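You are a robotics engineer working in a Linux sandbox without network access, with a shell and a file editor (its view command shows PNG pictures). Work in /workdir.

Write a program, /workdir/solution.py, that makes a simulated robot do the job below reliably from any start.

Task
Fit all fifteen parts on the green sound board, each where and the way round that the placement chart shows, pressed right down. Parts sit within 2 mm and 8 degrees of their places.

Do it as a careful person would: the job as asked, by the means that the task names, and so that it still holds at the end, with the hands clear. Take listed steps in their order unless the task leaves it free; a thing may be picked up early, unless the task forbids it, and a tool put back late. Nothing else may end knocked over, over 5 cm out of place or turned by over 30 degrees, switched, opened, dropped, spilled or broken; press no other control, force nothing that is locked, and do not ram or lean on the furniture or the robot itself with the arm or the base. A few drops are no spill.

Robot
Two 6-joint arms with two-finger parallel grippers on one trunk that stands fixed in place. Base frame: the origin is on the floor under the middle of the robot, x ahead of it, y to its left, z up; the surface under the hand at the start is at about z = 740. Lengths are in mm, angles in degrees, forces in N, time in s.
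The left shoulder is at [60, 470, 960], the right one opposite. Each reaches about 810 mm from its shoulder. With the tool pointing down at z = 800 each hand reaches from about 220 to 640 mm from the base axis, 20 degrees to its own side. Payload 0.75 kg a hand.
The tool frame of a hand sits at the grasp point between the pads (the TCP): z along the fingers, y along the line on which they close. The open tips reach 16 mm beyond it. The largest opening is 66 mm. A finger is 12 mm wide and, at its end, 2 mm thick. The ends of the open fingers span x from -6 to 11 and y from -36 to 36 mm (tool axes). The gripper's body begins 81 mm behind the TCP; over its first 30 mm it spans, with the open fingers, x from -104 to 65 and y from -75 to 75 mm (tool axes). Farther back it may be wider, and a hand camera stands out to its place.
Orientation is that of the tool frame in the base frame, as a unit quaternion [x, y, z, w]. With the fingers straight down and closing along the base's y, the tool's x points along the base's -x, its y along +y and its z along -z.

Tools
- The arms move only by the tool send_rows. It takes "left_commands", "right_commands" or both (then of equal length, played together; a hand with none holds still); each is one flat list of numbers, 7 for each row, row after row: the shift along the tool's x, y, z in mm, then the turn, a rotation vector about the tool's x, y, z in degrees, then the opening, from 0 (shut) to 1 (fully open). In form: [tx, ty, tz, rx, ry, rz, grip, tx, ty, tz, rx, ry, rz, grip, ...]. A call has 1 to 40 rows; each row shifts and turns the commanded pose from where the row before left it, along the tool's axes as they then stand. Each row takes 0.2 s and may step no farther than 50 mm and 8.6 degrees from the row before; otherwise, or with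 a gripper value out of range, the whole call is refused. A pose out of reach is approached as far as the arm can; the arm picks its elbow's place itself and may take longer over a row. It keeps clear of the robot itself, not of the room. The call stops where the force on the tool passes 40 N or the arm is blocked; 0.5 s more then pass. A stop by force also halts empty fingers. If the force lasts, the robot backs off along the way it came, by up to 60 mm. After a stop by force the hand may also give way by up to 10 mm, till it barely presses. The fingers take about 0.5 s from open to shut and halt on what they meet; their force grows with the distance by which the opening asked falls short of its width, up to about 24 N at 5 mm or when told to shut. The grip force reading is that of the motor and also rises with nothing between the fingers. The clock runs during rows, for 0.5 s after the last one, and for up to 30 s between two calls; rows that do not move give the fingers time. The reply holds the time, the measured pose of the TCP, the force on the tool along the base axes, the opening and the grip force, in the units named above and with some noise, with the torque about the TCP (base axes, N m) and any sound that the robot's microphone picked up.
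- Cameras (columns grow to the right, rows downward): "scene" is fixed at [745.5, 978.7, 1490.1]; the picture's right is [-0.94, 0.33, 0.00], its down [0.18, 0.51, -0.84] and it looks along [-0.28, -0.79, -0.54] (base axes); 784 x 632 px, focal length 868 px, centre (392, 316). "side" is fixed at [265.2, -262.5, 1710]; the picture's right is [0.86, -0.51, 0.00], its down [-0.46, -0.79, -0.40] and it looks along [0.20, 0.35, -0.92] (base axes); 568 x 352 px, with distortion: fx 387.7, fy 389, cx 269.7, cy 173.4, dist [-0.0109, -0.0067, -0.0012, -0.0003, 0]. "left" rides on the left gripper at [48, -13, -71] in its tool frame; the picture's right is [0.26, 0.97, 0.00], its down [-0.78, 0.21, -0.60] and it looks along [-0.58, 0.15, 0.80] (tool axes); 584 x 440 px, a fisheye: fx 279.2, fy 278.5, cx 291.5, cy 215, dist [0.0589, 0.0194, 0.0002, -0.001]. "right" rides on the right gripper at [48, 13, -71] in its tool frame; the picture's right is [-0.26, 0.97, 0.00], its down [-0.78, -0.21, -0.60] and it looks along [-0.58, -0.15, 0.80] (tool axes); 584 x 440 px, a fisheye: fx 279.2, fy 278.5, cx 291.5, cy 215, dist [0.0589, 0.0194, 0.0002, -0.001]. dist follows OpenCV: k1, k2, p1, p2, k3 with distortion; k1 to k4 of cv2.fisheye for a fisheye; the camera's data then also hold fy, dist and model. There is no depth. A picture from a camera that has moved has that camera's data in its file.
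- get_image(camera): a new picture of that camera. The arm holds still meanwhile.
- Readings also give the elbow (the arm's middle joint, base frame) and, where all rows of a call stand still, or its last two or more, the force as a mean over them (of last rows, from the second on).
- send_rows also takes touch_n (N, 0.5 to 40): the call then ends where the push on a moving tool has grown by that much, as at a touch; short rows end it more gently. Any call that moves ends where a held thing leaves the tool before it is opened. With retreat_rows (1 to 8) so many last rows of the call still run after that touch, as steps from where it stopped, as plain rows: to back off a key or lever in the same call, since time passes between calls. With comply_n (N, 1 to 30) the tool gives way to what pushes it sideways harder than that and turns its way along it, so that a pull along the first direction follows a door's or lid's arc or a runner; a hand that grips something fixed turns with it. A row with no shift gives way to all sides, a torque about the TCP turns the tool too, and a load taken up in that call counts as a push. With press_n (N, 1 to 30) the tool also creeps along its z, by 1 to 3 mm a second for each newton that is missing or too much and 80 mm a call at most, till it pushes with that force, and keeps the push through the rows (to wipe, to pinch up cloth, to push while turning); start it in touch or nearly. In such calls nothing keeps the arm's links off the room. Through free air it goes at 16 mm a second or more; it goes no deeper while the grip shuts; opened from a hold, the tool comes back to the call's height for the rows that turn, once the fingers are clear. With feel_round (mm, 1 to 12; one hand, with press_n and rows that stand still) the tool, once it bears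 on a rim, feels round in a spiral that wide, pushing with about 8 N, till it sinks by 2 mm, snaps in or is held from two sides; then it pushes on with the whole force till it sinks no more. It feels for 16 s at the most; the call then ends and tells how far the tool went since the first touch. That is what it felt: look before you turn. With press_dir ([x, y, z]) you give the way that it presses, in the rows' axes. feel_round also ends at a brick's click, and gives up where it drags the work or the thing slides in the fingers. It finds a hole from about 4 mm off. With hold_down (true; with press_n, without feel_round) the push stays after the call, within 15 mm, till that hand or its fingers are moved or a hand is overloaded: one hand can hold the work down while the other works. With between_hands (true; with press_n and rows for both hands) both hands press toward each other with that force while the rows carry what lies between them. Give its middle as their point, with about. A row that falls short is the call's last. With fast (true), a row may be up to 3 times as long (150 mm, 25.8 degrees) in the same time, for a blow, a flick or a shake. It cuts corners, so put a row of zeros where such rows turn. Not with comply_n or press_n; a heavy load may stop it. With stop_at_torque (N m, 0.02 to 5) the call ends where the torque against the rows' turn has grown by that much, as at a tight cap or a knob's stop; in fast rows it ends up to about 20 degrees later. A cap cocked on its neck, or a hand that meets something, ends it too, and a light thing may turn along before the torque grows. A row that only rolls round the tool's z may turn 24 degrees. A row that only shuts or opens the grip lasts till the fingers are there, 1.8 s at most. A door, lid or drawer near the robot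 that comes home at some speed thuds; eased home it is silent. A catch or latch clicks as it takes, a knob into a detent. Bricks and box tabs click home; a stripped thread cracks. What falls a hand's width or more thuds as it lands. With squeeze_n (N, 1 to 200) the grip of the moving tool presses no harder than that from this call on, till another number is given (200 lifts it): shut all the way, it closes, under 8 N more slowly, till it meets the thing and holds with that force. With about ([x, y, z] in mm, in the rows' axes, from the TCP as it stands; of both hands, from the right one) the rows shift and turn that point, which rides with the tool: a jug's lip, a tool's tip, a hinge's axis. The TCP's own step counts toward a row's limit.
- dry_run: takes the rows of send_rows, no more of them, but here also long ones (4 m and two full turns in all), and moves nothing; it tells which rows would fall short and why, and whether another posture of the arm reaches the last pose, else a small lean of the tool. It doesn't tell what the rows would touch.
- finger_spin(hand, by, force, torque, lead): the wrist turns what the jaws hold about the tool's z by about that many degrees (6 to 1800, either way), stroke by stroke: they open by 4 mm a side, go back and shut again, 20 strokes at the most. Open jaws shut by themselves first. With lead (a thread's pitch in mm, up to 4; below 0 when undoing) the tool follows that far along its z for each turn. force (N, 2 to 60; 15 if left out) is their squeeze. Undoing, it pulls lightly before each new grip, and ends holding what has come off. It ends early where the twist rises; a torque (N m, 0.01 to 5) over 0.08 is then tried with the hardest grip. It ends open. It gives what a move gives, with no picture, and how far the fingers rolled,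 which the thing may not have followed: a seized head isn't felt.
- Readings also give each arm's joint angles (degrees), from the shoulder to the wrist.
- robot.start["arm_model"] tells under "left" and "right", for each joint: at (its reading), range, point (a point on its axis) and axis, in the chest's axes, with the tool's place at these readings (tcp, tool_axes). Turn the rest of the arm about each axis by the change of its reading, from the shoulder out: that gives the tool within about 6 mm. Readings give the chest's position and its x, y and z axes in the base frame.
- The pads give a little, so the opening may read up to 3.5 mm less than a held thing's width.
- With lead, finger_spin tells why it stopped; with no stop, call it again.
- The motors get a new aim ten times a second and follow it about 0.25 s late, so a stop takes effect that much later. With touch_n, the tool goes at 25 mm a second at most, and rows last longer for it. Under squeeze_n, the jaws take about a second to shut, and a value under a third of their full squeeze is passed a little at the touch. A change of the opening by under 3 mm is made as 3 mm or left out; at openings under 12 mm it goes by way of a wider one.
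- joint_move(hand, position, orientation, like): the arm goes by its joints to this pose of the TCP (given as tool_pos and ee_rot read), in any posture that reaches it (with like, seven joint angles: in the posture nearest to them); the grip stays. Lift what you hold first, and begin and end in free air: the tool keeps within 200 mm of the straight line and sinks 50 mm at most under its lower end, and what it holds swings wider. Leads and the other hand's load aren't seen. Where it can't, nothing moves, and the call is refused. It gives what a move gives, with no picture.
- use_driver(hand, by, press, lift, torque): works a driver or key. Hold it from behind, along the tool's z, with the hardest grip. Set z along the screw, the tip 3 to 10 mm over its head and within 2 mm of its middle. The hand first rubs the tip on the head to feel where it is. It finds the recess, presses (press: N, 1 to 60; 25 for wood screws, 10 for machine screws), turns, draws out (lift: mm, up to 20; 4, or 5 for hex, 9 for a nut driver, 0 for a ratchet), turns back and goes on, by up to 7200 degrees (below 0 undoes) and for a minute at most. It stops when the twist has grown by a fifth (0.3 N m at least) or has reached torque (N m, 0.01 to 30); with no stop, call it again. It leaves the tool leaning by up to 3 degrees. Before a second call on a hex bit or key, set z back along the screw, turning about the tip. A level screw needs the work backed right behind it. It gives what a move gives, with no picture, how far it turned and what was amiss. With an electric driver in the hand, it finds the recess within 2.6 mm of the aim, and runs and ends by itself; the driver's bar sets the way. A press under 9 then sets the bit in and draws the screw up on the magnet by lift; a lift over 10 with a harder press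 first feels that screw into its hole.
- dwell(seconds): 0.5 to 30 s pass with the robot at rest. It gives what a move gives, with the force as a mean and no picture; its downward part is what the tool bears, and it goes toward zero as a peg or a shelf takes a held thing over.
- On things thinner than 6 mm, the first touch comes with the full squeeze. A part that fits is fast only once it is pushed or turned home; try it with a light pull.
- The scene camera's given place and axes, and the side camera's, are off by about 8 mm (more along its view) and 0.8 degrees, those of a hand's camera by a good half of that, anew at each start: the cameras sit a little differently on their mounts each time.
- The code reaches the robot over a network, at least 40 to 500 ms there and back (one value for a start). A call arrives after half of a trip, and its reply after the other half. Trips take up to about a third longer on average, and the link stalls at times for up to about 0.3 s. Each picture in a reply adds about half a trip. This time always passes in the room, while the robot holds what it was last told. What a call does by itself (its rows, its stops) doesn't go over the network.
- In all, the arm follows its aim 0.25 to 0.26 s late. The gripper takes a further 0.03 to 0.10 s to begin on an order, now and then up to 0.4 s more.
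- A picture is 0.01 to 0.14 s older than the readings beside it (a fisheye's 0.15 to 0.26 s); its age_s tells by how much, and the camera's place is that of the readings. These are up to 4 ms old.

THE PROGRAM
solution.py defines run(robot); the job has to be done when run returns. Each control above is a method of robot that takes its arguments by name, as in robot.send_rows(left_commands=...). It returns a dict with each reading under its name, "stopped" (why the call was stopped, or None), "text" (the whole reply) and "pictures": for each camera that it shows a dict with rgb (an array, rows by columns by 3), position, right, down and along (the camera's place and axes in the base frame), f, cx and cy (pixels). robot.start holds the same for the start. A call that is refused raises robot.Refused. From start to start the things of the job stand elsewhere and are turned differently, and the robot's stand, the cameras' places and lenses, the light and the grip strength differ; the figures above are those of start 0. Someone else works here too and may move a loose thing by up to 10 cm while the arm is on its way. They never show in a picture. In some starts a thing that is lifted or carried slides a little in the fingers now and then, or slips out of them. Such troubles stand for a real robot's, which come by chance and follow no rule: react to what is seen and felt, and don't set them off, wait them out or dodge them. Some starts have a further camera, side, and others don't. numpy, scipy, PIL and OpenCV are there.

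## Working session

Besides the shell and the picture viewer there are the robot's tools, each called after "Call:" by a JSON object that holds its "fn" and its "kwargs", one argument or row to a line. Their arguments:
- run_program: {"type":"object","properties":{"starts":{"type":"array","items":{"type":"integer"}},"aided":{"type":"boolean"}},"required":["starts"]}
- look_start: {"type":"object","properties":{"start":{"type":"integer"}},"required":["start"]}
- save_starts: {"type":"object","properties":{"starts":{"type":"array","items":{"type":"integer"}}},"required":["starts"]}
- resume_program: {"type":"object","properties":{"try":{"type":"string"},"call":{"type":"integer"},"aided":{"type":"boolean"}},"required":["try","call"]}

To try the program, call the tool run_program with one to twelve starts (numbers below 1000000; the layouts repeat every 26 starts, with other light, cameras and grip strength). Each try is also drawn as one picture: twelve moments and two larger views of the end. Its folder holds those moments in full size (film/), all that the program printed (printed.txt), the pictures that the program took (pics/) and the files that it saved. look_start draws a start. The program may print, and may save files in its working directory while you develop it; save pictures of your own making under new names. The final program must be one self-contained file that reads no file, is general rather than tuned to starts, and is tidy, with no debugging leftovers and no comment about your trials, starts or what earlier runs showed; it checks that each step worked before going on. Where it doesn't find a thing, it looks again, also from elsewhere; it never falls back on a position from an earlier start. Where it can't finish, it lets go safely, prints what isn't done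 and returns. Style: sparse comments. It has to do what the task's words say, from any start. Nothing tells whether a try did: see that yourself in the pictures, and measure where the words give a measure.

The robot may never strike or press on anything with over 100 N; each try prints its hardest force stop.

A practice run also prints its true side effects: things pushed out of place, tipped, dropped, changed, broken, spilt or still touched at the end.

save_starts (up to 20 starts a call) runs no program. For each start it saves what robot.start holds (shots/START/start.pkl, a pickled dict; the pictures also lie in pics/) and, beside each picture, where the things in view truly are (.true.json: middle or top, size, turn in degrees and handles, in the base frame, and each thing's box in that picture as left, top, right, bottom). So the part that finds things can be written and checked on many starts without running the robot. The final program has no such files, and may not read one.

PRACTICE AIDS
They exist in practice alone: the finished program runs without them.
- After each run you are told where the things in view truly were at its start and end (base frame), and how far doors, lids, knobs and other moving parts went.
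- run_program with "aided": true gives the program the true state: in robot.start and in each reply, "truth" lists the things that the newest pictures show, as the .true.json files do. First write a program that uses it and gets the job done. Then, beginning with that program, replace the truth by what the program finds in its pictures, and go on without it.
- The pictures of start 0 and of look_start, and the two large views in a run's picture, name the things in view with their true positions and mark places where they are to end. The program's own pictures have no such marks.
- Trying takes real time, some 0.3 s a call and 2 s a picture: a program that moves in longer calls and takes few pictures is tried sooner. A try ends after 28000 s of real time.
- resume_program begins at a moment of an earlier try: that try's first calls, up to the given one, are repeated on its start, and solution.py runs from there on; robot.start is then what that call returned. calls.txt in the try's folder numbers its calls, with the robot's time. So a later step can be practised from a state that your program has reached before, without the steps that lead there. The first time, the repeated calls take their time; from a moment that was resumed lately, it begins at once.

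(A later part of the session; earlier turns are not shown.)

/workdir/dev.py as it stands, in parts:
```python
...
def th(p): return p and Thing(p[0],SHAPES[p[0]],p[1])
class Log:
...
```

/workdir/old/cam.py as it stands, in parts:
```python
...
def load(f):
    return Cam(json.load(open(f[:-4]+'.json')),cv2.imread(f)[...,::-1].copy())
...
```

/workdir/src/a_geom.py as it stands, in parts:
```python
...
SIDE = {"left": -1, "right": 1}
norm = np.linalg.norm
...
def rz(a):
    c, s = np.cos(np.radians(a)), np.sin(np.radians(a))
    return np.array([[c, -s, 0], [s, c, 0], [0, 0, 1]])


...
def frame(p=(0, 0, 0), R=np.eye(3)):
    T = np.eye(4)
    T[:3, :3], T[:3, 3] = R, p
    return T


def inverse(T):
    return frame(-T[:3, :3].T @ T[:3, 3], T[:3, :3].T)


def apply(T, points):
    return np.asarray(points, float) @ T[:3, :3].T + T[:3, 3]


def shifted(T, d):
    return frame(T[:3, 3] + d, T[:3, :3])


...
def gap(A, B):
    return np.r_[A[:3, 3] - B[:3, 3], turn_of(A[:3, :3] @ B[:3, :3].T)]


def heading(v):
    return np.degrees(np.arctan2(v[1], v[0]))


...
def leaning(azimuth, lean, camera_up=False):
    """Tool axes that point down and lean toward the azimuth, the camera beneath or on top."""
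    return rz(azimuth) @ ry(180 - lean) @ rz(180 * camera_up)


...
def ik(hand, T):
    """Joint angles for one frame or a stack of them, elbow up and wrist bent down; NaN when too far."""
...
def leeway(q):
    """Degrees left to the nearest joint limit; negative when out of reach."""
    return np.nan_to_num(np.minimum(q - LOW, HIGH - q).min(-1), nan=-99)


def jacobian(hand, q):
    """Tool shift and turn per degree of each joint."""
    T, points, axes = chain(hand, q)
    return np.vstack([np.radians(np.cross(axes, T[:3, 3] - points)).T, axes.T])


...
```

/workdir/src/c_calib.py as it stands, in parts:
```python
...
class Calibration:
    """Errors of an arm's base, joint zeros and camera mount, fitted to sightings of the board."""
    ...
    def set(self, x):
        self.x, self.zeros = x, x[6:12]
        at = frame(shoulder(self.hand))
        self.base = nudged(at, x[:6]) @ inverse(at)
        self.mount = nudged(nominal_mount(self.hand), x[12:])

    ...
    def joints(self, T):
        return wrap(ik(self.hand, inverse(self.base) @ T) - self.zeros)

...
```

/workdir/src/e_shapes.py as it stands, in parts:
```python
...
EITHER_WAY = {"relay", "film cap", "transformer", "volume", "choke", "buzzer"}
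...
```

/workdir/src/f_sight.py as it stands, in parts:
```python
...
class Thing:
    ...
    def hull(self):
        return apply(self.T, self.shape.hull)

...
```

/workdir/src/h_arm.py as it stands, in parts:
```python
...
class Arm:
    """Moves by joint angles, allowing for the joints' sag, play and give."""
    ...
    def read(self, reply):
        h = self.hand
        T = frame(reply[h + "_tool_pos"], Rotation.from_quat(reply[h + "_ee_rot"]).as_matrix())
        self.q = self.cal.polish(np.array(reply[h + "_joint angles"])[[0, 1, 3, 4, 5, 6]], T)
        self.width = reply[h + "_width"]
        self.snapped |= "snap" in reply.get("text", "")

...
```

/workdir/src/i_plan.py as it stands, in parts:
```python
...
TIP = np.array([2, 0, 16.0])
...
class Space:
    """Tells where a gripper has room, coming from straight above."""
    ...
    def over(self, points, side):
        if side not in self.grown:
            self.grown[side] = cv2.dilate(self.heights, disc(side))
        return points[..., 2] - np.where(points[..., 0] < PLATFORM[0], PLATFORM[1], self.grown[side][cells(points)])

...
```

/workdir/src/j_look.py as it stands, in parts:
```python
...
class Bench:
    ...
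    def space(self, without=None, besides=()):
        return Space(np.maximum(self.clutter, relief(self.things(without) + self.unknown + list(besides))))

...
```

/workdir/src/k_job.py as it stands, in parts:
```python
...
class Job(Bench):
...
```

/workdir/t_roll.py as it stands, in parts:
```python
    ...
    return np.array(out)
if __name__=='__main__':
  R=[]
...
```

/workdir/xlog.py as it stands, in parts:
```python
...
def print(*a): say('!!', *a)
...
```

```bash
cd /workdir; cat src/j_look.py
```

```text
# ---------------------------------------------------------------- looking and moving among the things

STANCES = np.array([leaning(a, lean, up) for a in range(0, 360, 15) for lean in range(0, 71, 10) for up in (0, 1)])


def body_points(arm, q):
    """Points on the gripper, the forearm and what is held."""
    T, joints, _ = chain(arm.hand, q + arm.cal.zeros)
    points = (Space.POINTS + arm.opening * Space.SPREAD)[::3]
    points = np.vstack([points, arm.held.hull[::4]]) if arm.held else points
    forearm = np.linspace(joints[2], joints[3], 8)[:, None] + 30 * SLABS
    return apply(arm.cal.base, np.vstack([apply(T, points), *forearm]))


def steepness(sights):
    return -np.arccos(-sights[:, 2]) * 1.5


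def novelty(sights, views, target):
    """How much each line of sight adds to those of the views."""
    earlier = np.array([(target - v.T[:3, 3]) / norm(target - v.T[:3, 3]) for v in views])
    apart = np.arccos(np.clip(sights @ earlier.T, -1, 1)).min(1)
    return 2 * np.minimum(apart, .95) - 4 * np.maximum(sights[:, 2] + .6, 0)


class Bench:
    """The arms, and what is known of the things on the table."""

    def __init__(self, robot):
        self.arms = [Arm(robot, hand) for hand in SIDE]
        self.fixtures, self.loose, self.unknown, self.seated = [], [], [], {}
        self.clutter, self.surveys = relief([]) + 60, 0
        self.board = self.atlas = None
        self.fixed_views = [View(d) for name, d in robot.start["pictures"].items() if name not in SIDE]

    def things(self, without=None):
        return [t for t in self.fixtures + self.loose + list(self.seated.values()) if t is not without]

    def space(self, without=None, besides=()):
        return Space(np.maximum(self.clutter, relief(self.things(without) + self.unknown + list(besides))))

    def other(self, arm):
        return self.arms[arm is self.arms[0]]

    def missing(self):
        wanted = collections.Counter(kind for name, (kind, _, _) in SLOTS.items() if name not in self.seated)
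        return wanted - collections.Counter(part.kind for part in self.loose)

    def travel(self, arm, q, alone=True):
        """Go to these joint angles, with the shoulder raised on the way as far as the things and the other arm ask."""
        other = self.other(arm)
        if alone and not other.parked:
            self.travel(other, other.REST, False)
        if leeway(q) < -2:
            raise Setback(f"out of the {arm.hand} arm's reach")
        space, others, ways = self.space(), cKDTree(body_points(other, other.q)), []
        for lift in (0, 4, 8, 14, 22, 32, 45):
            path = [np.clip(end - lift * np.eye(6)[1], LOW, HIGH) for end in (arm.q, q) if lift] + [q]
            samples = np.vstack([np.linspace(a, b, int(abs(b - a).max() / 4) + 2) for a, b in zip([arm.q] + path, path)])
            points = np.array([body_points(arm, k) for k in samples])
            room = np.minimum(space.over(points, 8), others.query(points, distance_upper_bound=99)[0] - 15).min(1)
            gone, left = (norm(points - points[i], axis=-1).max(1) for i in (0, -1))
            lack = (np.minimum(np.minimum(room[0] + .2 * gone, room[-1] + .2 * left) - 4, 40) - room).max()
            ways.append((lack, path, room.min() > min(room[0], room[-1], 10) - 6))
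            if lack <= 0:
                break
        _, path, safe = min(ways, key=lambda way: way[0])
        if not safe:
            raise Setback(f"no clear way for the {arm.hand} arm")
        arm.follow(path, 36 if arm.held else 48, 4)

    def vantages(self, arm, target, distances):
        """Joint angles from which the hand's camera sees the target, with the lines of sight and the distances."""
        mount = arm.cal.mount
        sights = np.tile(STANCES @ mount[:3, :3] @ [0, -.25, .968], (len(distances), 1))
        distances = np.repeat(distances, len(STANCES))
        poses = np.tile([frame(target - R @ mount[:3, 3], R) for R in STANCES], (len(distances) // len(STANCES), 1, 1))
        poses[:, :3, 3] -= sights * distances[:, None]
        q = arm.cal.joints(poses)
        good = (arm.cal.leeway(q) > 5) & (q[:, 2] > 35) & (q[:, 4] + arm.cal.zeros[4] > 15) & (sights[:, 2] < -.4)
        good[good] = self.space().room(poses[good], WIDEST, 14) > 16
        return q[good], sights[good], distances[good]

    def look_from(self, arm, q):
        arm.opening = WIDEST
        self.travel(arm, q)
        return arm.look()

    def look_at(self, target, distance, merit):
        """A picture of the target from about that distance, along a line of sight of high merit."""
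        options = []
        for arm in self.arms:
            q, sights, far = self.vantages(arm, target, distance * np.array([1, 1.2, 1.5, 2]))
            if len(q):
                ways, back = np.unique(sights.round(1), axis=0, return_inverse=True)
                value = merit(ways / norm(ways, axis=1, keepdims=True))[back.ravel()] - 1.5 * np.log(far)
                value -= abs(q - arm.q).max(1) / 350 + .4 * arm.parked
                options.append((value.max(), arm, q[value.argmax()]))
        if not options:
            raise Setback("a place could not be looked at")
        return self.look_from(*max(options, key=lambda option: option[0])[1:])

    def calibrate(self, arm, board, first):
        """Fit the arm's errors to sightings of the board from varied postures; the board's frame and the sightings."""
        q, sights, far = self.vantages(arm, board[:3, 3], np.arange(140, 340, 20))
        q = q[np.argsort(far / -sights[:, 2])]
        chosen, views = [], []
        for group in (q[abs(q[:, 5]) < 90], q[abs(q[:, 5]) >= 90]):
            near = group[:max(len(group) // 3, 12)]
            picks = list(near[:1])
            while 0 < len(picks) < 4:
                picks.append(near[np.min([norm((near - p) * [2, 1, 1, 1, 2, 1], axis=1) for p in picks], 0).argmax()])
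            chosen += sorted(picks, key=lambda p: p[5])
        for number, q in enumerate(chosen + list(q[1:25:4])):
            if number >= len(chosen) and len(arm.cal.sightings) >= 7:
                break
            view = self.look_from(arm, q)
            found = find_holes(view.at(inverse(board) @ view.T))
            if found:
                if first and not views:
                    board = frame(np.r_[(view.T @ inverse(found[0].T))[:2, 3], BOARD_TOP], board[:3, :3])
                views.append(found[0])
                arm.cal.sightings.append((arm.q, found[0].T))
                arm.cal.fit(board)
        return board, views

    def anchored(self, board):
        """The board's frame, and the arms fitted to it, with the shoulders put back where they belong."""
        left, right = (apply(arm.cal.base, shoulder(arm.hand)) for arm in self.arms)
        chest = frame((left + right) / 2 * [1, 1, 0], rz(heading(left - right) - 90))
        board = frame(shoulder("left") * X) @ inverse(chest) @ board
        for arm in self.arms:
            arm.cal.fit(board)
        return board

    def find_board(self):
        for arm in self.arms:
            self.travel(arm, arm.REST, False)
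        views = self.fixed_views
        for _ in range(3):
            board = max(map(spot_board, views), key=lambda guess: guess[0])[1]
            if board is not None:
                self.clutter = relief([]) + 60 + 200 * (grid(*AREA, 1)[..., 0] > board[0, 3] + 125).astype(np.float32)
                seen = []
                for arm in sorted(self.arms, key=lambda arm: norm(shoulder(arm.hand) - board[:3, 3])):
                    arm.cal = Calibration(arm.hand)
                    board, sightings = self.calibrate(arm, board, not seen)
                    seen += sightings
                if min(len(arm.cal.sightings) for arm in self.arms) >= 4:
                    self.board, self.atlas = self.anchored(board), Atlas(seen)
                    self.fixtures = [Thing("holder", HOLDER, self.board)]
                    return
            views = [self.look_at(np.array([500, y, TABLE]), 350, steepness) for y in (-250, 0, 250)]
        raise Setback("the sound board was not found")

    def inspect(self, place, kinds):
        """Look at the place from close by and several sides; the part that lies there, or None."""
        levels, beside_edge = footing(place, relief(self.fixtures))
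        target, things = np.r_[place[:2], np.mean(levels) + 8], self.things()
        views = [self.look_at(target, 125, steepness)]
        for _ in range(2):
            views.append(self.look_at(target, 125, lambda sights: novelty(sights, views, target)))
        fits = rough_fits(place, levels, beside_edge, views, things, kinds)
        if abs(fits[0][1].centre - place)[:2].max() > 10:
            fits = rough_fits(fits[0][1].centre, levels, beside_edge, views, things, kinds)
        if fits[0][0] <= 0:
            return None
        candidates = [thing for score, thing in fits[:5] if score > .7 * fits[0][0]]
        while True:
            part, _, lead, rival = recognise(candidates, beside_edge, views, things)
            if lead > 600 or len(views) == 5 or part.kind == rival.kind and part.kind in ROUND & EITHER_WAY:
                break
            candidates = [part, rival]
            views.append(self.look_at(part.centre, 125, lambda sights: 2 * telling(part, rival, sights)
                                      + .5 * novelty(sights, views, target)))
        patches = [facing(view, part, things, 5) for view in views]
        part = slide(levelled(part, levels), patches)
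        matches = [match(patch, part) for patch in patches]
        if max(matches) > 1.5 and matches[-1] > -1:
            self.loose.append(part)
            return part
        return None

    def survey(self):
        """Look over the table, keep the parts that still lie where they did, and search for the others."""
        rng = np.random.default_rng(self.surveys)
        way = np.r_[rng.normal(size=2) * .4 * (self.surveys > 0), -1]
        targets = [(-170, -320), (110, -320), (110, -110), (-170, -110), (-170, 110), (110, 110), (110, 320), (-170, 320)]
        views = [self.look_at(np.r_[self.board[:2, 3] + target + rng.normal(size=2) * 25 * (self.surveys > 0), TABLE],
                              280, lambda sights: 3 * sights @ way / norm(way)) for target in targets]
        self.surveys += 1
        self.fixtures[1:] = find_pads(views)
        self.loose = [part for part in self.loose if sum(match(facing(view, part, self.things(part)), part)
                                                         for view in nearest(views, part.centre, 15)[:2]) > 1]
        self.clutter, spots = odd_places(views, self.things())
        self.unknown = [Thing("unknown", LUMP, frame(place)) for mass, place in spots if mass > .45]
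        empty = []
        for mass, place in red_spot(views, self.things()) * self.missing()["voice module"] + spots:
            if not self.missing() or len(empty) == 6:
                break
            if (any(norm((place - t.centre)[:2]) < 16 for t in self.loose + list(self.seated.values()))
                    or any(norm(place - other) < 28 for other in empty)):
                continue
            near = nearest(views, place, 20)[:3]
            if not near or mass < .5 and rough_fits(place, *footing(place, relief(self.fixtures)), near, self.things(),
                                                    self.missing())[0][0] < 50:
                continue
            try:
                if not self.inspect(place, {SLOTS[name][0] for name in SLOTS if name not in self.seated}):
                    empty.append(place)
            except Setback as setback:
                print(setback)
        self.unknown = [t for t in self.unknown if all(norm((t.centre - p.centre)[:2]) > 22 for p in self.loose)]
```

```bash
cd /workdir; for s in 35 36 38 44 46 28 32; do echo == $s; grep -c 'FIT' runs/033_start$s/log.txt; grep 'push\|standing\|!!' runs/033_start$s/log.txt | grep -v 'SNAP' | cut -c1-170 | sed 's/^\[\([0-9]*\) [0-9]*m\]/\1/'; done 2>&1 | head -150
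```

```text
== 35
20
286  push no 0.6 0.6 0.6 0.7 0.8 0.8 1.8 3.0 4.2 10.6 > 10.6 xy [-4.2, -0.7] q2 50
305  push no 3.6 9.5 12.6 12.6 12.7 12.7 12.7 > 12.7 xy [0.9, -4.1] q2 57
395 !! the large cap cannot be fitted as it is held: laying it aside
516  push no -1.3 -0.0 -0.0 -0.0 0.3 0.4 3.0 3.3 3.9 4.1 > 4.1 xy [-3.4, -0.7] q2 53
682  push no 0.2 0.2 0.1 0.1 > 0.2 xy [-0.6, -0.3] q2 65
697  push no -0.8 -0.7 -0.7 -0.7 > -0.7 xy [0.2, -0.0] q2 65
710  push no -0.4 -0.4 -0.4 -0.4 > -0.4 xy [0.2, -0.3] q2 65
743  push no 0.2 0.5 0.6 0.6 0.6 0.5 0.7 1.0 > 1.0 xy [0.1, -0.2] q2 66
759  push no -0.4 -0.5 -0.5 -0.5 > -0.4 xy [-0.3, 1.0] q2 66
776  push no -0.2 -0.3 -0.3 -0.4 > -0.2 xy [-0.1, -0.9] q2 66
952 !! the small cap cannot be fitted as it is held: laying it aside
952 !! there is no place to rest the small cap
1041  push no -0.1 -0.1 0.0 0.8 1.6 1.7 1.8 1.7 > 1.8 xy [-0.5, -0.2] q2 50
1061  push no 0.6 0.5 0.4 0.4 1.9 1.8 2.0 2.0 > 2.0 xy [-1.7, -0.7] q2 50
1176  push no -0.8 -0.9 -0.8 -0.8 > -0.8 xy [0.1, 0.9] q2 47
1191  push no -0.7 -0.7 -1.2 -1.2 > -0.7 xy [0.5, -0.0] q2 47
1206  push no -0.8 -0.7 -0.7 -0.6 > -0.6 xy [0.6, -0.4] q2 47
1485  push no -0.7 0.1 0.1 0.1 0.2 0.5 0.6 0.6 > 0.6 xy [-0.2, -0.6] q2 42
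1573  standing BZ1 None
1573  standing J1 -0.9
1573  standing T1 1.0
1573  standing L1 -0.6
1573  standing J2 -1.1
1631 !! the buzzer is no longer where it was
1682  standing J1 -1.2
1685 !! Not fitted: BZ1 (buzzer)
== 36
23
245 !! the large cap cannot be fitted as it is held: laying it aside
288 !! the large cap cannot be fitted as it is held: laying it aside
333 !! the large cap cannot be fitted as it is held: laying it aside
406  push no 0.8 1.0 1.0 1.1 1.1 1.1 1.2 1.3 > 1.3 xy [-0.1, -1.0] q2 57
424  push no 1.0 1.1 1.2 1.3 1.3 1.3 1.4 1.4 > 1.4 xy [-0.5, -0.5] q2 56
443  push no 1.0 1.1 1.2 1.2 1.2 1.2 1.4 1.5 > 1.5 xy [-0.2, 1.3] q2 57
475  push no -0.3 0.7 1.0 1.0 1.0 1.0 1.1 1.1 > 1.1 xy [-1.2, 1.8] q2 54
740  push no -0.4 -0.3 -0.3 -0.2 > -0.2 xy [-0.1, 0.5] q2 59
754  push no -0.3 -0.2 -0.1 -0.0 > -0.0 xy [0.3, 0.0] q2 59
987 !! the small cap cannot be fitted as it is held: laying it aside
1093  push no 0.1 0.1 0.6 0.6 0.8 0.7 0.8 0.9 > 0.9 xy [-0.4, 1.9] q2 66
1456  push no -0.4 -0.3 -0.3 -0.3 > -0.3 xy [1.2, -0.2] q2 48
1471  push no -0.3 -0.3 -0.2 -0.1 > -0.1 xy [-0.5, 1.1] q2 48
1485  push no -0.3 -0.2 -0.2 -0.1 > -0.1 xy [0.1, -0.0] q2 48
1590 !! the volume cannot be fitted as it is held: laying it aside
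1728  standing C1 0.9
1728  standing C2 0.6
1728  standing K1 -0.6
1728  standing C4 0.7
1728  standing J1 -1.3
1728  standing U2 1.6
1743  push no 0.9 1.2 1.2 1.4 1.7 1.7 1.8 > 1.8 xy [-3.4, -0.4] q2 57
1753  standing BZ1 -0.8
1753  standing C4 -1.1
1755 !! All fifteen parts are fitted.
== 38
19
190  push no 0.2 2.2 2.2 4.2 4.2 4.2 4.2 4.3 5.1 5.9 > 5.9 xy [-0.7, 4.0] q2 68
215  push no -3.4 -3.1 -3.0 -2.4 -2.2 -1.9 -2.1 > -1.9 xy [-2.4, -0.4] q2 56
359  push no -0.7 -0.7 -0.2 1.1 1.1 1.3 1.3 1.4 7.0 7.2 > 7.2 xy [-0.9, 2.9] q2 55
379  push no -3.4 -3.3 -3.0 -2.8 -2.5 -2.3 -1.8 > -1.8 xy [-7.0, 5.6] q2 59
421 !! the large cap cannot be fitted as it is held: laying it aside
581 !! the choke cannot be fitted as it is held: laying it aside
895  push no 0.2 0.3 0.3 0.2 > 0.3 xy [-1.1, 1.3] q2 55
1049  push no -0.6 -0.6 -0.6 -0.5 > -0.5 xy [0.6, 1.0] q2 51
1063  push no -0.3 -0.3 -0.2 -0.2 > -0.2 xy [-0.3, 0.6] q2 50
1146  push no -1.3 -1.2 -1.0 -1.2 > -1.0 xy [-0.3, 0.6] q2 48
1228  push no -0.3 -0.5 -0.5 -0.4 > -0.3 xy [0.7, 2.0] q2 46
1245  push no -0.8 -0.3 -0.3 -0.1 -0.0 0.1 0.5 1.0 > 1.0 xy [-1.5, 2.8] q2 46
1309  standing C1 -0.6
1309  standing C2 0.8
1309  standing J1 -0.8
1312 !! Not fitted: U1 (amplifier)
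== 44
21
235 !! the volume cannot be fitted as it is held: laying it aside
305 !! the volume cannot be fitted as it is held: laying it aside
876 !! the choke cannot be fitted as it is held: laying it aside
1203  push no -0.6 -0.6 -0.7 -0.6 > -0.6 xy [-0.1, 0.6] q2 55
1433  standing K1 -0.7
1436 !! All fifteen parts are fitted.
== 46
22
243  push no -1.0 -1.0 -1.0 -0.8 > -0.8 xy [-0.7, 0.1] q2 46
257  push no -0.9 -0.8 -0.8 -0.6 > -0.6 xy [0.2, 0.0] q2 46
397  push no 0.5 0.5 0.5 0.4 0.4 0.4 0.4 0.4 > 0.5 xy [0.8, -0.9] q2 56
500 !! the amplifier cannot be fitted as it is held: laying it aside
588 !! the amplifier cannot be fitted as it is held: laying it aside
628 !! the amplifier cannot be fitted as it is held: laying it aside
768  push no -1.2 -1.3 -1.2 -0.7 0.2 0.1 0.1 0.1 > 0.2 xy [0.7, -1.3] q2 63
795  push no -0.5 -0.3 0.5 0.5 0.8 0.8 0.8 0.8 > 0.8 xy [0.0, -0.7] q2 64
821  push no -0.7 -0.8 -0.2 -0.2 -0.2 -0.2 -0.2 -0.3 > -0.2 xy [-0.1, -1.8] q2 62
959  push no -0.7 0.2 0.3 0.2 0.2 0.2 0.2 0.5 > 0.5 xy [0.8, -1.5] q2 48
979  push no -0.8 -0.7 -0.4 -0.2 1.1 1.2 1.2 1.3 2.0 3.0 > 3.0 xy [0.1, -1.2] q2 48
998  push no 0.4 0.4 0.4 0.4 0.5 0.5 0.4 0.5 > 0.5 xy [-0.6, 0.6] q2 47
1019  push no 0.1 0.2 0.1 0.1 > 0.2 xy [-0.1, -0.1] q2 47
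1040  push no -0.5 0.3 0.2 0.3 0.2 0.3 0.2 0.2 > 0.3 xy [-0.4, 1.0] q2 47
1171  push no -0.9 -1.0 -1.0 -1.0 > -0.9 xy [1.6, -1.5] q2 55
1245 !! the fingers missed the small cap
1328  push no 0.1 1.4 1.5 1.5 1.8 2.2 2.3 2.6 3.4 6.6 > 6.6 xy [0.3, -0.4] q2 45
1594  push no -0.5 -0.4 -0.4 -0.4 > -0.4 xy [-0.5, 1.1] q2 39
1612  push no -0.6 -0.6 -0.6 -0.5 > -0.5 xy [0.5, 0.0] q2 39
1645 !! the volume cannot be fitted as it is held: laying it aside
1707  standing U1 0.8
1707  standing U2 0.9
1707  standing C4 1.0
1707  standing C5 -0.6
1709 !! All fifteen parts are fitted.
== 28
4
263  push no 1.2 1.2 1.2 1.8 4.7 5.6 6.3 7.2 8.3 9.1 > 9.1 xy [-2.7, -2.5] q2 47
282  push no -1.5 -1.2 -1.5 -1.5 -1.6 -1.6 -1.4 > -1.2 xy [-2.5, 0.4] q2 57
350  push no 0.1 0.1 0.3 0.5 0.7 0.8 0.9 1.2 > 1.2 xy [0.4, -1.9] q2 61
379  push no -2.0 -2.1 -1.4 -1.4 -1.4 -1.3 -1.1 -0.2 > -0.2 xy [0.5, -1.8] q2 60
400  push no -1.8 -1.9 -1.9 -2.0 > -1.8 xy [-0.2, -0.6] q2 60
490 !! out of the left arm's reach
499 !! out of the left arm's reach
499 !! out of the left arm's reach
499 !! out of the left arm's reach
499 !! out of the left arm's reach
499 !! out of the left arm's reach
499 !! out of the left arm's reach
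499 !! out of the left arm's reach
499 !! out of the left arm's reach
499 !! out of the left arm's reach
499 !! out of the left arm's reach
499 !! out of the left arm's reach
499 !! out of the left arm's reach
== 32
24
215 !! the jack cannot be fitted as it is held: laying it aside
352 !! the fingers did not get down round the terminal
447 !! the fingers did not get down round the terminal
550 !! the terminal cannot be fitted as it is held: laying it aside
626 !! the large cap cannot be fitted as it is held: laying it aside
1061 !! the small cap cannot be fitted as it is held: laying it aside
1113 !! out of the right arm's reach
1148 !! the buzzer cannot be fitted as it is held: laying it aside
1267  push no -0.3 0.5 0.5 1.3 1.4 1.4 2.2 7.5 7.7 8.0 > 8.0 xy [-3.7, -2.8] q2 36
1385  standing J1 -0.8
1385  standing U1 0.8
1385  standing K1 -0.7
1388 !! All fifteen parts are fitted.
```

```bash
cd /workdir; export OMP_NUM_THREADS=1; cat > t_buz.py <<'E'
exec(open('/workdir/dev.py').read())
for f in sorted(glob.glob('runs/0[23]*/log.pkl')):
    try: P=pickle.load(open(f,'rb'))
    except Exception: continue
    if 'events' not in P: continue
    V=P['views'];name=None
    for e in P['events']:
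        if e['what']=='step': name=e['name']
        if e['what']=='push' and name==sys.argv[1]:
            b=[t for v in V if v['n']>e['n'] for t in v['truth'] if t['name']==sys.argv[2]][:1]
            o=np.array(e['out'])
            print(f[5:16],e['n'],e['snapped'],len(o),np.round(o[-3:],1).tolist() if 0 else '', np.round(o[-1],1), b and (b[0]['centre'],b[0]['yaw'],b[0]['tilt']))
E
python t_buz.py BZ1 buzzer; sed -n 1,30p src/b_board.py
```

```text
# ---------------------------------------------------------------- the board
# Board and part frames: x away from the robot, y to the left, z up; the origin is on the board's top.

SLOTS = {
    "U1": ("amplifier", 40, 71), "C1": ("large cap", 40, 37), "C2": ("large cap", 40, 3),
    "T1": ("transformer", 40, -32), "U2": ("voice module", 40, -68),
    "K1": ("relay", -4, 67), "L1": ("choke", -4, 33), "C3": ("small cap", -4, 0),
    "BZ1": ("buzzer", -4, -34), "C4": ("small cap", -4, -67),
    "J1": ("jack", -47, 69), "J2": ("terminal", -47, 34), "J3": ("terminal", -47, -2),
    "C5": ("film cap", -42, -35), "VR1": ("volume", -42, -68),
}
PITCH = {"amplifier": 18, "large cap": 10, "transformer": 14, "voice module": 18, "relay": 12, "choke": 8,
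         "small cap": 6, "buzzer": 10, "jack": 8, "terminal": 8, "film cap": 15, "volume": 10}


def pin_places(kind):
    half = (X if kind == "jack" else Y) * PITCH[kind] / 2
    return np.array([-half, half])


HOLES = np.vstack([pin_places(kind) + [x, y, 0] for kind, x, y in SLOTS.values()])


def spot_board(view):
    """Rough frame of the green board in its dark holder, and how well it matches."""
    step, n = 3, 81
    points = grid(180, 920, -620, 520, step, BOARD_TOP)
    r, g, b = view.sample(points, cv2.blur(view.rgb, (2, 2))).astype(np.float32).transpose(2, 0, 1)Traceback (most recent call last):
  File "/workdir/t_buz.py", line 11, in <module>
    o=np.array(e['out'])
ValueError: setting an array element with a sequence. The requested array has an inhomogeneous shape after 2 dimensions. The detected shape was (7, 2) + inhomogeneous part.
```

```bash
cd /workdir; export OMP_NUM_THREADS=1; sed -i "s/o=np.array(e\['out'\])/o=e['out']/; s/np.round(o\[-3:\],1).tolist() if 0 else '', np.round(o\[-1\],1)/[(round(r[0]),round(-float(np.ravel(r[1])[2] if len(r)==2 else r[4] if len(r)==6 else r[3]),1)) for r in o[-4:]]/" t_buz.py; python t_buz.py BZ1 buzzer; grep -h "truly, at the end" runs/033_start*/printed.txt | head -2 | cut -c1-200; ls runs/033_start36
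```

```text
026_start2/ 182 True 7 [(6, 2.3), (8, 3.3), (10, 5.4), (12, 8.5)] ([518.0, -55.0, 756.0], -90.0, 1)
calls.txt
film
film.png
log.pkl
log.txt
pics
printed.txt
solution.pyTraceback (most recent call last):
  File "/workdir/t_buz.py", line 12, in <module>
    print(f[5:16],e['n'],e['snapped'],len(o),[(round(r[0]),round(-float(np.ravel(r[1])[2] if len(r)==2 else r[4] if len(r)==6 else r[3]),1)) for r in o[-4:]], b and (b[0]['centre'],b[0]['yaw'],b[0]['tilt']))
                                                                                                                                   ~^^^
IndexError: list index out of range
```

```bash
cd /workdir; export OMP_NUM_THREADS=1; cat > t_buz.py <<'E'
exec(open('/workdir/dev.py').read())
for f in sorted(glob.glob('runs/0[23]*/log.pkl')):
    try: P=pickle.load(open(f,'rb'))
    except Exception: continue
    if 'events' not in P: continue
    V=P['views'];name=None;txt=open(f[:-3]+'txt').read().split('\n') if os.path.exists(f[:-3]+'txt') else []
    for e in P['events']:
        if e['what']=='step': name=e['name']
        if e['what']=='push' and name==sys.argv[1]:
            b=[t for v in V if v['n']>e['n'] for t in v['truth'] if t['name']==sys.argv[2]][:1]
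            print(f[5:16],[l[l.index(']')+2:][:110] for l in txt if l.startswith(f"[{e['n']} ") and 'push' in l], b and (b[0]['centre'],b[0]['yaw'],b[0]['tilt']))
E
python t_buz.py BZ1 buzzer
```

```text
026_start2/ [' push SNAP 0.8 1.2 2.3 2.3 3.3 5.4 8.5 xy [-1.1, -0.9]'] ([518.0, -55.0, 756.0], -90.0, 1)
030_start25 [' push SNAP 0.5 1.5 1.8 2.2 3.6 > 7.5 xy [-0.0, 0.0] q2 52'] ([518.0, -55.0, 756.0], -90.0, 1)
030_start6/ [' push SNAP -1.0 -0.4 -0.4 0.2 4.6 4.7 4.9 > 5.8 xy [-0.3, -1.7] q2 43'] ([518.0, -155.0, 756.0], -90.0, 3)
030_start8/ [' push SNAP -0.3 1.1 1.5 3.9 > 6.7 xy [-0.6, 0.8] q2 58'] ([518.0, -54.0, 757.0], 90.0, 0)
033_start28 [' push no 1.2 1.2 1.2 1.8 4.7 5.6 6.3 7.2 8.3 9.1 > 9.1 xy [-2.7, -2.5] q2 47'] ([518.0, -54.0, 757.0], -90.0, 2)
033_start28 [' push no -1.5 -1.2 -1.5 -1.5 -1.6 -1.6 -1.4 > -1.2 xy [-2.5, 0.4] q2 57'] ([518.0, -54.0, 757.0], -90.0, 2)
033_start32 [' push SNAP -0.1 -0.1 0.6 2.8 > 6.4 xy [0.2, -0.7] q2 39'] ([518.0, -155.0, 756.0], -90.0, 1)
033_start35 [' push no 0.6 0.6 0.6 0.7 0.8 0.8 1.8 3.0 4.2 10.6 > 10.6 xy [-4.2, -0.7] q2 50'] ([549.0, -152.0, 762.0], 21.0, 90)
033_start35 [' push no 3.6 9.5 12.6 12.6 12.7 12.7 12.7 > 12.7 xy [0.9, -4.1] q2 57'] ([549.0, -152.0, 762.0], 21.0, 90)
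033_start36 [' push SNAP 1.5 1.3 1.4 1.6 3.5 > 7.3 xy [-0.5, -0.8] q2 63'] ([518.0, -54.0, 756.0], 90.0, 1)
033_start38 [' push no 0.2 2.2 2.2 4.2 4.2 4.2 4.2 4.3 5.1 5.9 > 5.9 xy [-0.7, 4.0] q2 68'] ([518.0, -53.0, 759.0], 90.0, 9)
033_start38 [' push no -3.4 -3.1 -3.0 -2.4 -2.2 -1.9 -2.1 > -1.9 xy [-2.4, -0.4] q2 56'] ([518.0, -53.0, 759.0], 90.0, 9)
033_start44 [' push SNAP 1.8 1.8 1.8 2.7 4.2 > 7.6 xy [-0.0, 0.1] q2 62'] ([518.0, -54.0, 756.0], 90.0, 1)
033_start46 [' push SNAP 0.3 0.3 0.9 1.8 2.0 6.4 > 8.4 xy [0.1, -1.4] q2 45'] ([518.0, -155.0, 756.0], -90.0, 1)
036_start35 [' push no -0.1 0.0 0.9 1.1 1.2 1.6 (2)5.7 6.7 7.8 9.4 10.1 10.7 10.6 F 17 xy [-3.4  1. ] q2 49'] ([565.0, -154.0, 760.0], 89.0, 17)
036_start35 [' push no -2.0 -1.5 -1.0 0.5 2.0 3.6 (2)5.5 6.0 (3.2)6.4 6.7 (4.4)8.1 8.4 (5.6)8.6 (3.2)8.6 (6.8)8.5 (2)8.6 (4.'] ([567.0, -154.0, 759.0], 91.0, 6)
036_start35 [' push no 0.9 1.7 3.3 6.2 6.3 6.4 (2)6.3 (4)6.1 (-2)6.2 (-4)6.2 (6)6.4 (8)6.4 (10)6.2 (12)6.1 (-6)6.3 (-8)6.3 ('] ([568.0, -154.0, 758.0], 92.0, 4)
036_start35 [' push no -0.4 0.5 0.6 0.6 0.6 0.6 (2)0.7 (4)0.7 (-2)1.0 (-4)1.0 (6)1.0 (8)1.0 (10)0.9 (12)1.0 (-6)2.2 2.2 (-4.'] ([569.0, -156.0, 763.0], 86.0, 9)
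```

```bash
cd /workdir; export OMP_NUM_THREADS=1; python - <<'E'
import pickle
P=pickle.load(open('runs/033_start28/log.pkl','rb'))
for m in P['moves']:
    if 244<m[0]<286: print(m[0],m[3],m[4],m[5],m[7])
E
```

```text
245 [525.3, -79.6, 775.8] [-5.1, -5.0, 2.3] 15.6 []
246 [525.5, -79.3, 775.9] [-4.9, -4.6, 3.4] 15.6 []
247 [525.7, -79.2, 775.6] [-3.7, -4.5, 2.8] 15.6 []
248 [525.8, -78.9, 775.3] [-4.8, -4.8, 2.5] 15.6 []
249 [526.6, -78.2, 774.4] [-4.8, -4.6, 3.0] 15.6 []
250 [527.0, -77.5, 774.7] [0.5, 1.7, 1.9] 15.6 []
251 [527.2, -77.4, 774.0] [0.9, 0.5, 2.6] 15.6 []
252 [527.4, -78.4, 773.5] [1.3, 2.1, 2.4] 15.6 []
253 [527.1, -80.5, 771.9] [4.9, 4.0, 2.9] 15.6 []
254 [527.2, -80.6, 771.8] [5.5, 6.0, 5.5] 15.6 []
255 [527.3, -80.9, 771.9] [9.1, 9.1, 7.2] 15.6 []
256 [525.6, -81.6, 771.4] [5.1, 4.4, 10.7] 15.6 []
257 [524.0, -81.8, 768.7] [2.9, 3.0, 12.7] 15.6 []
258 [524.2, -81.7, 767.9] [-3.3, -3.6, 18.7] 15.6 []
259 [523.9, -81.7, 767.2] [-3.8, -3.1, 20.4] 15.6 []
260 [524.0, -81.6, 766.3] [0.6, 0.6, 21.8] 15.6 []
261 [524.0, -81.9, 765.3] [-0.7, 0.1, 23.3] 15.6 []
262 [523.8, -81.8, 764.5] [0.5, 0.9, 24.9] 15.6 []
263 [523.7, -81.8, 763.5] [1.8, 2.7, 5.5] 15.6 []
264 [523.4, -81.9, 763.6] [1.3, 0.4, 2.3] 23.4 []
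265 [518.9, -81.8, 807.0] [6.1, 5.6, -4.8] 23.4 []
266 [519.5, -67.4, 830.9] [-0.3, -0.9, 2.2] 0.0 []
267 [519.0, -66.9, 796.0] [0.7, 0.9, 1.8] 0.0 []
268 [521.7, -69.5, 790.5] [1.2, 1.2, 2.1] 0.0 []
269 [521.4, -69.9, 787.4] [1.0, 1.2, 2.5] 0.0 []
270 [520.2, -69.8, 785.0] [-1.5, -2.7, 2.5] 0.0 []
271 [519.5, -69.5, 784.6] [-9.9, -8.4, 2.0] 0.0 []
272 [519.7, -69.2, 784.3] [-8.1, -8.0, 1.1] 0.0 []
273 [520.9, -68.2, 784.5] [-9.2, -8.5, 2.0] 0.0 []
274 [520.2, -67.2, 783.4] [4.8, 4.6, 3.5] 0.0 ['heard: snap']
275 [519.5, -66.5, 782.5] [3.6, 3.2, 6.4] 0.0 []
276 [519.1, -66.9, 782.2] [8.2, 8.6, 10.6] 0.0 []
277 [518.7, -67.4, 782.5] [5.1, 6.1, 13.5] 0.0 []
278 [518.3, -67.9, 782.6] [0.5, 0.2, 17.8] 0.0 []
279 [518.3, -68.0, 782.7] [1.9, 2.8, 21.6] 0.0 []
280 [518.1, -68.2, 782.7] [6.2, 6.9, 27.7] 0.0 []
281 [517.8, -68.3, 782.6] [2.5, 2.7, 29.7] 0.0 []
282 [518.4, -68.2, 782.9] [-4.0, -3.6, 3.4] 0.0 []
283 [516.8, -70.2, 824.2] [4.4, 4.9, -3.5] 0.0 []
284 [503.7, -334.1, 806.8] [1.1, 1.4, 2.4] 65.9 []
```

```bash
cd /workdir; export OMP_NUM_THREADS=1; grep -n "LOW\b.*=\|HIGH\b.*=" src/a_geom.py; sed -n '/^def leeway/,/^def /p;/^def jacobian/,/^def /p' src/a_geom.py; cat src/c_calib.py | sed -n 1,60p; python - <<'E'
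exec(open('/workdir/dev.py').read())
for az in (-10,20,45,85,120):
  for lean in (30,45):
    R=leaning(az,lean,True);T=frame(np.array([518,-54,760.])-R@TIP,R);q=ik('right',T)
    J=jacobian('right',q);r=np.array([518,-54,750.])-T[:3,3]
    Jp=np.degrees(J[:3]+np.cross(np.radians(J[3:]).T,r).T)/1000
    C=Jp@np.diag(1/Arm.STIFFNESS)@Jp.T*1000;A=rz(-az);C=A@C@A.T
    print(az,lean,q.round(),'Cz',C[:,2].round(2),'Cxx',C[0,0].round(1),'F for 1mm',np.linalg.solve(C,Z).round(2))
E
```

```text
89:LOW = np.array([-170, -100, 26, -150, 6, -173.0])
90:HIGH = np.array([170, 69, 150, 150, 120, 173.0])
137:    return np.nan_to_num(np.minimum(q - LOW, HIGH - q).min(-1), nan=-99)
def leeway(q):
    """Degrees left to the nearest joint limit; negative when out of reach."""
    return np.nan_to_num(np.minimum(q - LOW, HIGH - q).min(-1), nan=-99)


def jacobian(hand, q):
def jacobian(hand, q):
    """Tool shift and turn per degree of each joint."""
    T, points, axes = chain(hand, q)
    return np.vstack([np.radians(np.cross(axes, T[:3, 3] - points)).T, axes.T])


# ---------------------------------------------------------------- cameras

def blur(image, sigma):


# ---------------------------------------------------------------- where an arm truly is

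def nominal_mount(hand):
    s = SIDE[hand]
    u, _, v = np.linalg.svd(np.array([[-s * .2562, .9666, 0], [-.7757, -s * .2056, -.5967],
                                      [-.5767, -s * .1528, .8025]]).T)
    return frame([48, 12.75 * s, -71], u @ v)


class Calibration:
    """Errors of an arm's base, joint zeros and camera mount, fitted to sightings of the board."""

    SPREAD = np.array([15, 15, 3, .5, .5, 3] + [.1, 1, 1, 3, 3, 3] + [4, 4, 4, .3, .3, .3])

    def __init__(self, hand):
        self.hand, self.sightings = hand, []
        self.set(np.zeros(18))

    def set(self, x):
        self.x, self.zeros = x, x[6:12]
        at = frame(shoulder(self.hand))
        self.base = nudged(at, x[:6]) @ inverse(at)
        self.mount = nudged(nominal_mount(self.hand), x[12:])

    def tool(self, q):
        return self.base @ fk(self.hand, q + self.zeros)

    def joints(self, T):
        return wrap(ik(self.hand, inverse(self.base) @ T) - self.zeros)

    def leeway(self, q):
        return np.minimum(leeway(q), leeway(q + self.zeros * np.eye(6)[4]))

    def polish(self, q0, T):
        """Joint angles near the coarse readings q0 that give the finer pose reading T."""
        q, noise = q0.copy(), np.repeat([.1, .05], 3)
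        for _ in range(2):
            J = np.vstack([jacobian(self.hand, q) / noise[:, None], np.eye(6) / .2])
            q = q + np.linalg.lstsq(J, np.r_[gap(T, fk(self.hand, q)) / noise, (q0 - q) / .2], rcond=None)[0]
        return q

    def misses(self, board):
        return np.array([gap(self.tool(q) @ self.mount @ inverse(seen), board) for q, seen in self.sightings])

    def fit(self, board):
        def misfit(x):
            self.set(x)
            return np.r_[(self.misses(board) / np.repeat([.25, .07], 3)).ravel(), x / self.SPREAD]
        while True:
            self.set(least_squares(misfit, self.x, method="lm", x_scale=self.SPREAD, xtol=1e-4, ftol=1e-5).x)
            off = norm(self.misses(board) / np.repeat([1, .3], 3), axis=1)
            if off.max() < 1.5 or len(off) < 4:
                return
            self.sightings.pop(off.argmax())
-10 30 [  51.   58.   57.  -32.   55. -102.] Cz [0.94 0.85 2.15] Cxx 6.6 F for 1mm [-0.36 -0.41  0.79]
-10 45 [ 55.  57.  65. -56.  51. -81.] Cz [0.89 0.79 2.3 ] Cxx 6.2 F for 1mm [-0.38 -0.41  0.72]
20 30 [  47.   50.   73.  -25.   32. -135.] Cz [1.32 0.68 2.19] Cxx 2.6 F for 1mm [-0.88 -0.33  1.09]
20 45 [ 49.  48.  86. -76.  21. -84.] Cz [1.03 0.42 2.08] Cxx 2.0 F for 1mm [-1.44 -0.52  1.3 ]
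45 30 [ 42.  48.  77.   4.  25. 174.] Cz [ 1.64 -0.12  2.32] Cxx 1.8 F for 1mm [-1.11  0.05  1.22]
45 45 [ 41.  46.  90. 109.   3.  68.] Cz [1.18 0.25 2.11] Cxx 0.9 F for 1mm [-2.61  0.14  1.92]
85 30 [ 34.  54.  64.  32.  47. 110.] Cz [ 1.02 -0.83  2.14] Cxx 5.1 F for 1mm [-0.51  0.42  0.87]
85 45 [31. 53. 73. 61. 41. 82.] Cz [ 0.93 -0.72  2.21] Cxx 4.7 F for 1mm [-0.58  0.46  0.84]
120 30 [32. 77. 17. 30. 85. 90.] Cz [ 0.74 -0.77  2.2 ] Cxx 9.8 F for 1mm [-0.1   0.3   0.59]
120 45 [nan nan nan nan nan nan] Cz [nan nan nan] Cxx nan F for 1mm [nan nan nan]
```

```bash
cd /workdir; export OMP_NUM_THREADS=1; sed -n '/^def th(/,/^class Log/p' dev.py | cut -c1-200; cat > t_aside.py <<'E'
exec(open('/workdir/dev.py').read())
def job_of(S):
    j=Job.__new__(Job);j.board=S['board'];j.clutter=S['clutter'].astype(np.float32).repeat(2,0).repeat(2,1)[:-1,:-1]
    for k,l in S['lists'].items(): setattr(j,k,[th(p) for p in l])
    j.seated={k:th(p) for k,p in S['seated'].items()};j.arms=[]
    for h,d in zip(SIDE,S['arms']):
        a=Arm.__new__(Arm);a.hand=h;a.cal=Calibration(h);d=dict(d);a.cal.set(d.pop('x'));a.__dict__.update(d);a.held=None;j.arms.append(a)
    j.failed=collections.defaultdict(list);j.pulls=[];j.urgency={};j.order=S['order'];j.moves=collections.Counter()
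    return j
if __name__=='__main__':
  for run in sys.argv[1:]:
    L=Log(run);ns=[int(l[1:].split()[0]) for l in open(L.dir+'/log.txt') if 'cannot be fitted' in l]
    for n in ns:
        st=[e for e in L.E if e['what']=='step' and e['n']<n][-1];h=[e for e in L.E if e['what']=='hold' and e['n']<=n][-1]
        j=job_of(L.L['states'][st['n']]);part=min(j.loose,key=lambda t:norm(t.T-st['part'][1]));sp=j.space(part);arm=j.arms[st['hand']=='right'];held=th(h['after'])
        planned=st['goal']@st['grasp'];seats=[st['goal']]+[st['goal']@frame(R=rz(180))]*(held.kind in EITHER_WAY)
        now=min((s@inverse(held.T) for s in seats),key=lambda T:norm(T-planned));w=np.ptp(held.hull[:,1]);d=gap(now,planned);A=rz(-heading(planned[:3,2]))
        def info(T):
            T=shifted(T,0*Z);pts=apply(T,Space.POINTS+(w+3.5)*Space.SPREAD);r=sp.over(pts,1)-Space.BENEATH
            return f"az {heading(T[:3,2]):.0f} lean {np.degrees(np.arccos(-T[2,2])):.0f} lee {arm.cal.leeway(arm.cal.joints(T)):.1f}/{arm.cal.leeway(arm.cal.joints(shifted(T,45*Z))):.1f} room {r.min():.1f} at {Space.POINTS[r.argmin()].round()}"
        print(run[-2:],n,st['name'],st['hand'][0],f"cost {st['cost']:.1f}",'d',(A@d[:3]).round(),(A@d[3:]).round(),'|',info(planned),'|',info(now))
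E
python t_aside.py 033_start{35,36,38,44,46,32}
```

```text
def th(p): return p and Thing(p[0],SHAPES[p[0]],p[1])
class Log:Traceback (most recent call last):
  File "/workdir/t_aside.py", line 21, in <module>
    print(run[-2:],n,st['name'],st['hand'][0],f"cost {st['cost']:.1f}",'d',(A@d[:3]).round(),(A@d[3:]).round(),'|',info(planned),'|',info(now))
                                                      ~~^^^^^^^^
KeyError: 'cost'
```

```bash
cd /workdir; export OMP_NUM_THREADS=1; sed -i "s/,f\"cost {st\['cost'\]:.1f}\"//" t_aside.py; python t_aside.py 033_start{35,36,38,44,46,32}
```

```text
35 395 C1 r d [  5.  -4. -13.] [-123. -130.    1.] | az 44 lean 38 lee 11.8/16.6 room 3.9 at [ 8. -2. 16.] | az 136 lean 142 lee -99.0/-99.0 room -230.7 at [  45.   30. -200.]
35 952 C3 r d [ 3. -3. -0.] [ 1. -3. 20.] | az 91 lean 45 lee 9.4/14.5 room 2.2 at [-4. -2. 16.] | az 111 lean 48 lee -99.0/-6.0 room -7.0 at [-19.  19. -20.]
36 245 C1 l d [ 11.   7. -11.] [  94. -153.    1.] | az -29 lean 38 lee 11.7/16.5 room 3.4 at [-4. -2. 16.] | az -146 lean 143 lee -99.0/-99.0 room -186.6 at [ -45.   30. -200.]
36 288 C1 l d [  3.   6. -11.] [161. -77.   3.] | az -61 lean 38 lee 10.7/15.5 room 3.4 at [-4. -2. 16.] | az -110 lean 145 lee -99.0/-99.0 room -172.9 at [  45.   30. -200.]
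36 333 C1 l d [ 15.   8. -12.] [-77. 162.  -0.] | az -22 lean 45 lee 12.0/17.2 room 3.6 at [-4. -2. 16.] | az -151 lean 135 lee -99.0/-99.0 room -210.9 at [ -45.   30. -200.]
36 987 C4 r d [-0. -2. -0.] [-0. -3. 12.] | az 91 lean 45 lee 17.1/22.5 room 0.9 at [-0. 10. -3.] | az 103 lean 48 lee 11.4/16.6 room -9.8 at [-10.   8.   2.]
36 1590 VR1 r d [ -2.  -1. -13.] [-174.   -2.   16.] | az 0 lean 45 lee 23.4/29.2 room 2.8 at [-4. -2. 16.] | az -2 lean 124 lee -20.9/-11.7 room -139.0 at [  45.  -30. -200.]
38 421 C2 r d [-0. -1. -0.] [-2.  1. 18.] | az 86 lean 52 lee 2.3/7.6 room 12.1 at [ 8. -2. 16.] | az 102 lean 51 lee -99.0/-99.0 room 7.4 at [ 19.   4. -27.]
38 581 L1 r d [ 1. -2. -1.] [-0.  0. 11.] | az 88 lean 45 lee 5.7/10.8 room 1.0 at [ 8. -2. 16.] | az 99 lean 45 lee -2.7/2.5 room -11.3 at [ 16. -19. -20.]
44 235 VR1 r d [  2.  -1. -16.] [-178.   -1.    1.] | az 0 lean 52 lee 22.4/28.5 room 2.2 at [-116.  -24. -105.] | az -1 lean 128 lee -23.1/-13.7 room -145.3 at [  45.  -30. -200.]
44 305 VR1 r d [ 1. -0. -1.] [ 0. -4. -1.] | az 0 lean 52 lee 22.4/28.5 room 2.2 at [-116.  -24. -105.] | az -1 lean 56 lee 20.9/27.2 room -8.5 at [-116.   24. -105.]
44 876 L1 r d [ 1. -3. -1.] [-0. -1. 12.] | az 88 lean 45 lee 6.8/11.9 room 1.0 at [-4. -2. 16.] | az 100 lean 46 lee -1.8/3.4 room -13.4 at [-13.  19. -20.]
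46 500 U1 r d [23. -0. -1.] [   1.   -4. -178.] | az 0 lean 52 lee 9.3/14.8 room 0.9 at [-116.  -24. -105.] | az -176 lean 51 lee -99.0/-99.0 room -104.6 at [-116.  -24. -143.]
46 588 U1 r d [24. -0.  1.] [ -2.   1. 179.] | az 0 lean 52 lee 9.3/14.8 room 0.9 at [-116.  -24. -105.] | az -180 lean 51 lee -99.0/-99.0 room -104.0 at [-116.  -24. -143.]
46 628 U1 r d [23. -0. -1.] [   0.   -3. -179.] | az 0 lean 52 lee 9.3/14.8 room 0.9 at [-116.  -24. -105.] | az -178 lean 52 lee -99.0/-99.0 room -108.1 at [-116.  -24. -143.]
46 1645 VR1 r d [ 1. -0. -1.] [ 1. -4. -1.] | az 0 lean 52 lee 30.6/30.3 room 2.2 at [-116.  -24. -105.] | az 0 lean 56 lee 29.2/33.6 room -8.7 at [-116.   24. -105.]
32 215 J1 r d [ 1.  1. -1.] [-0. -3. -0.] | az 87 lean 45 lee 18.3/23.8 room 0.0 at [-116.   24. -105.] | az 86 lean 48 lee 17.8/23.5 room -10.4 at [-116.   24. -105.]
32 550 J3 r d [ 2.  1. -2.] [-2. -3. -0.] | az 87 lean 45 lee 23.1/29.0 room 1.0 at [-4. -2. 16.] | az 85 lean 48 lee 22.7/28.8 room -6.7 at [-116.  -24. -105.]
32 626 C1 r d [ 2.  2. -1.] [ -0.  -1. -13.] | az 87 lean 52 lee 5.9/11.3 room 0.2 at [-116.  -24. -105.] | az 74 lean 53 lee 11.8/17.5 room -15.2 at [-104.    0.  -95.]
32 1061 C3 r d [ 2. -1. -3.] [ 1. -1. 10.] | az 87 lean 45 lee 17.4/22.9 room 2.2 at [-4. -2. 16.] | az 98 lean 46 lee 12.2/17.5 room -5.0 at [-29.  26. -48.]
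32 1148 BZ1 r d [11. 13. -7.] [-26. -31. -84.] | az 89 lean 38 lee 19.7/24.9 room 1.0 at [-4. -2. 16.] | az 2 lean 75 lee 15.3/20.9 room -66.9 at [-116.   24. -105.]
```

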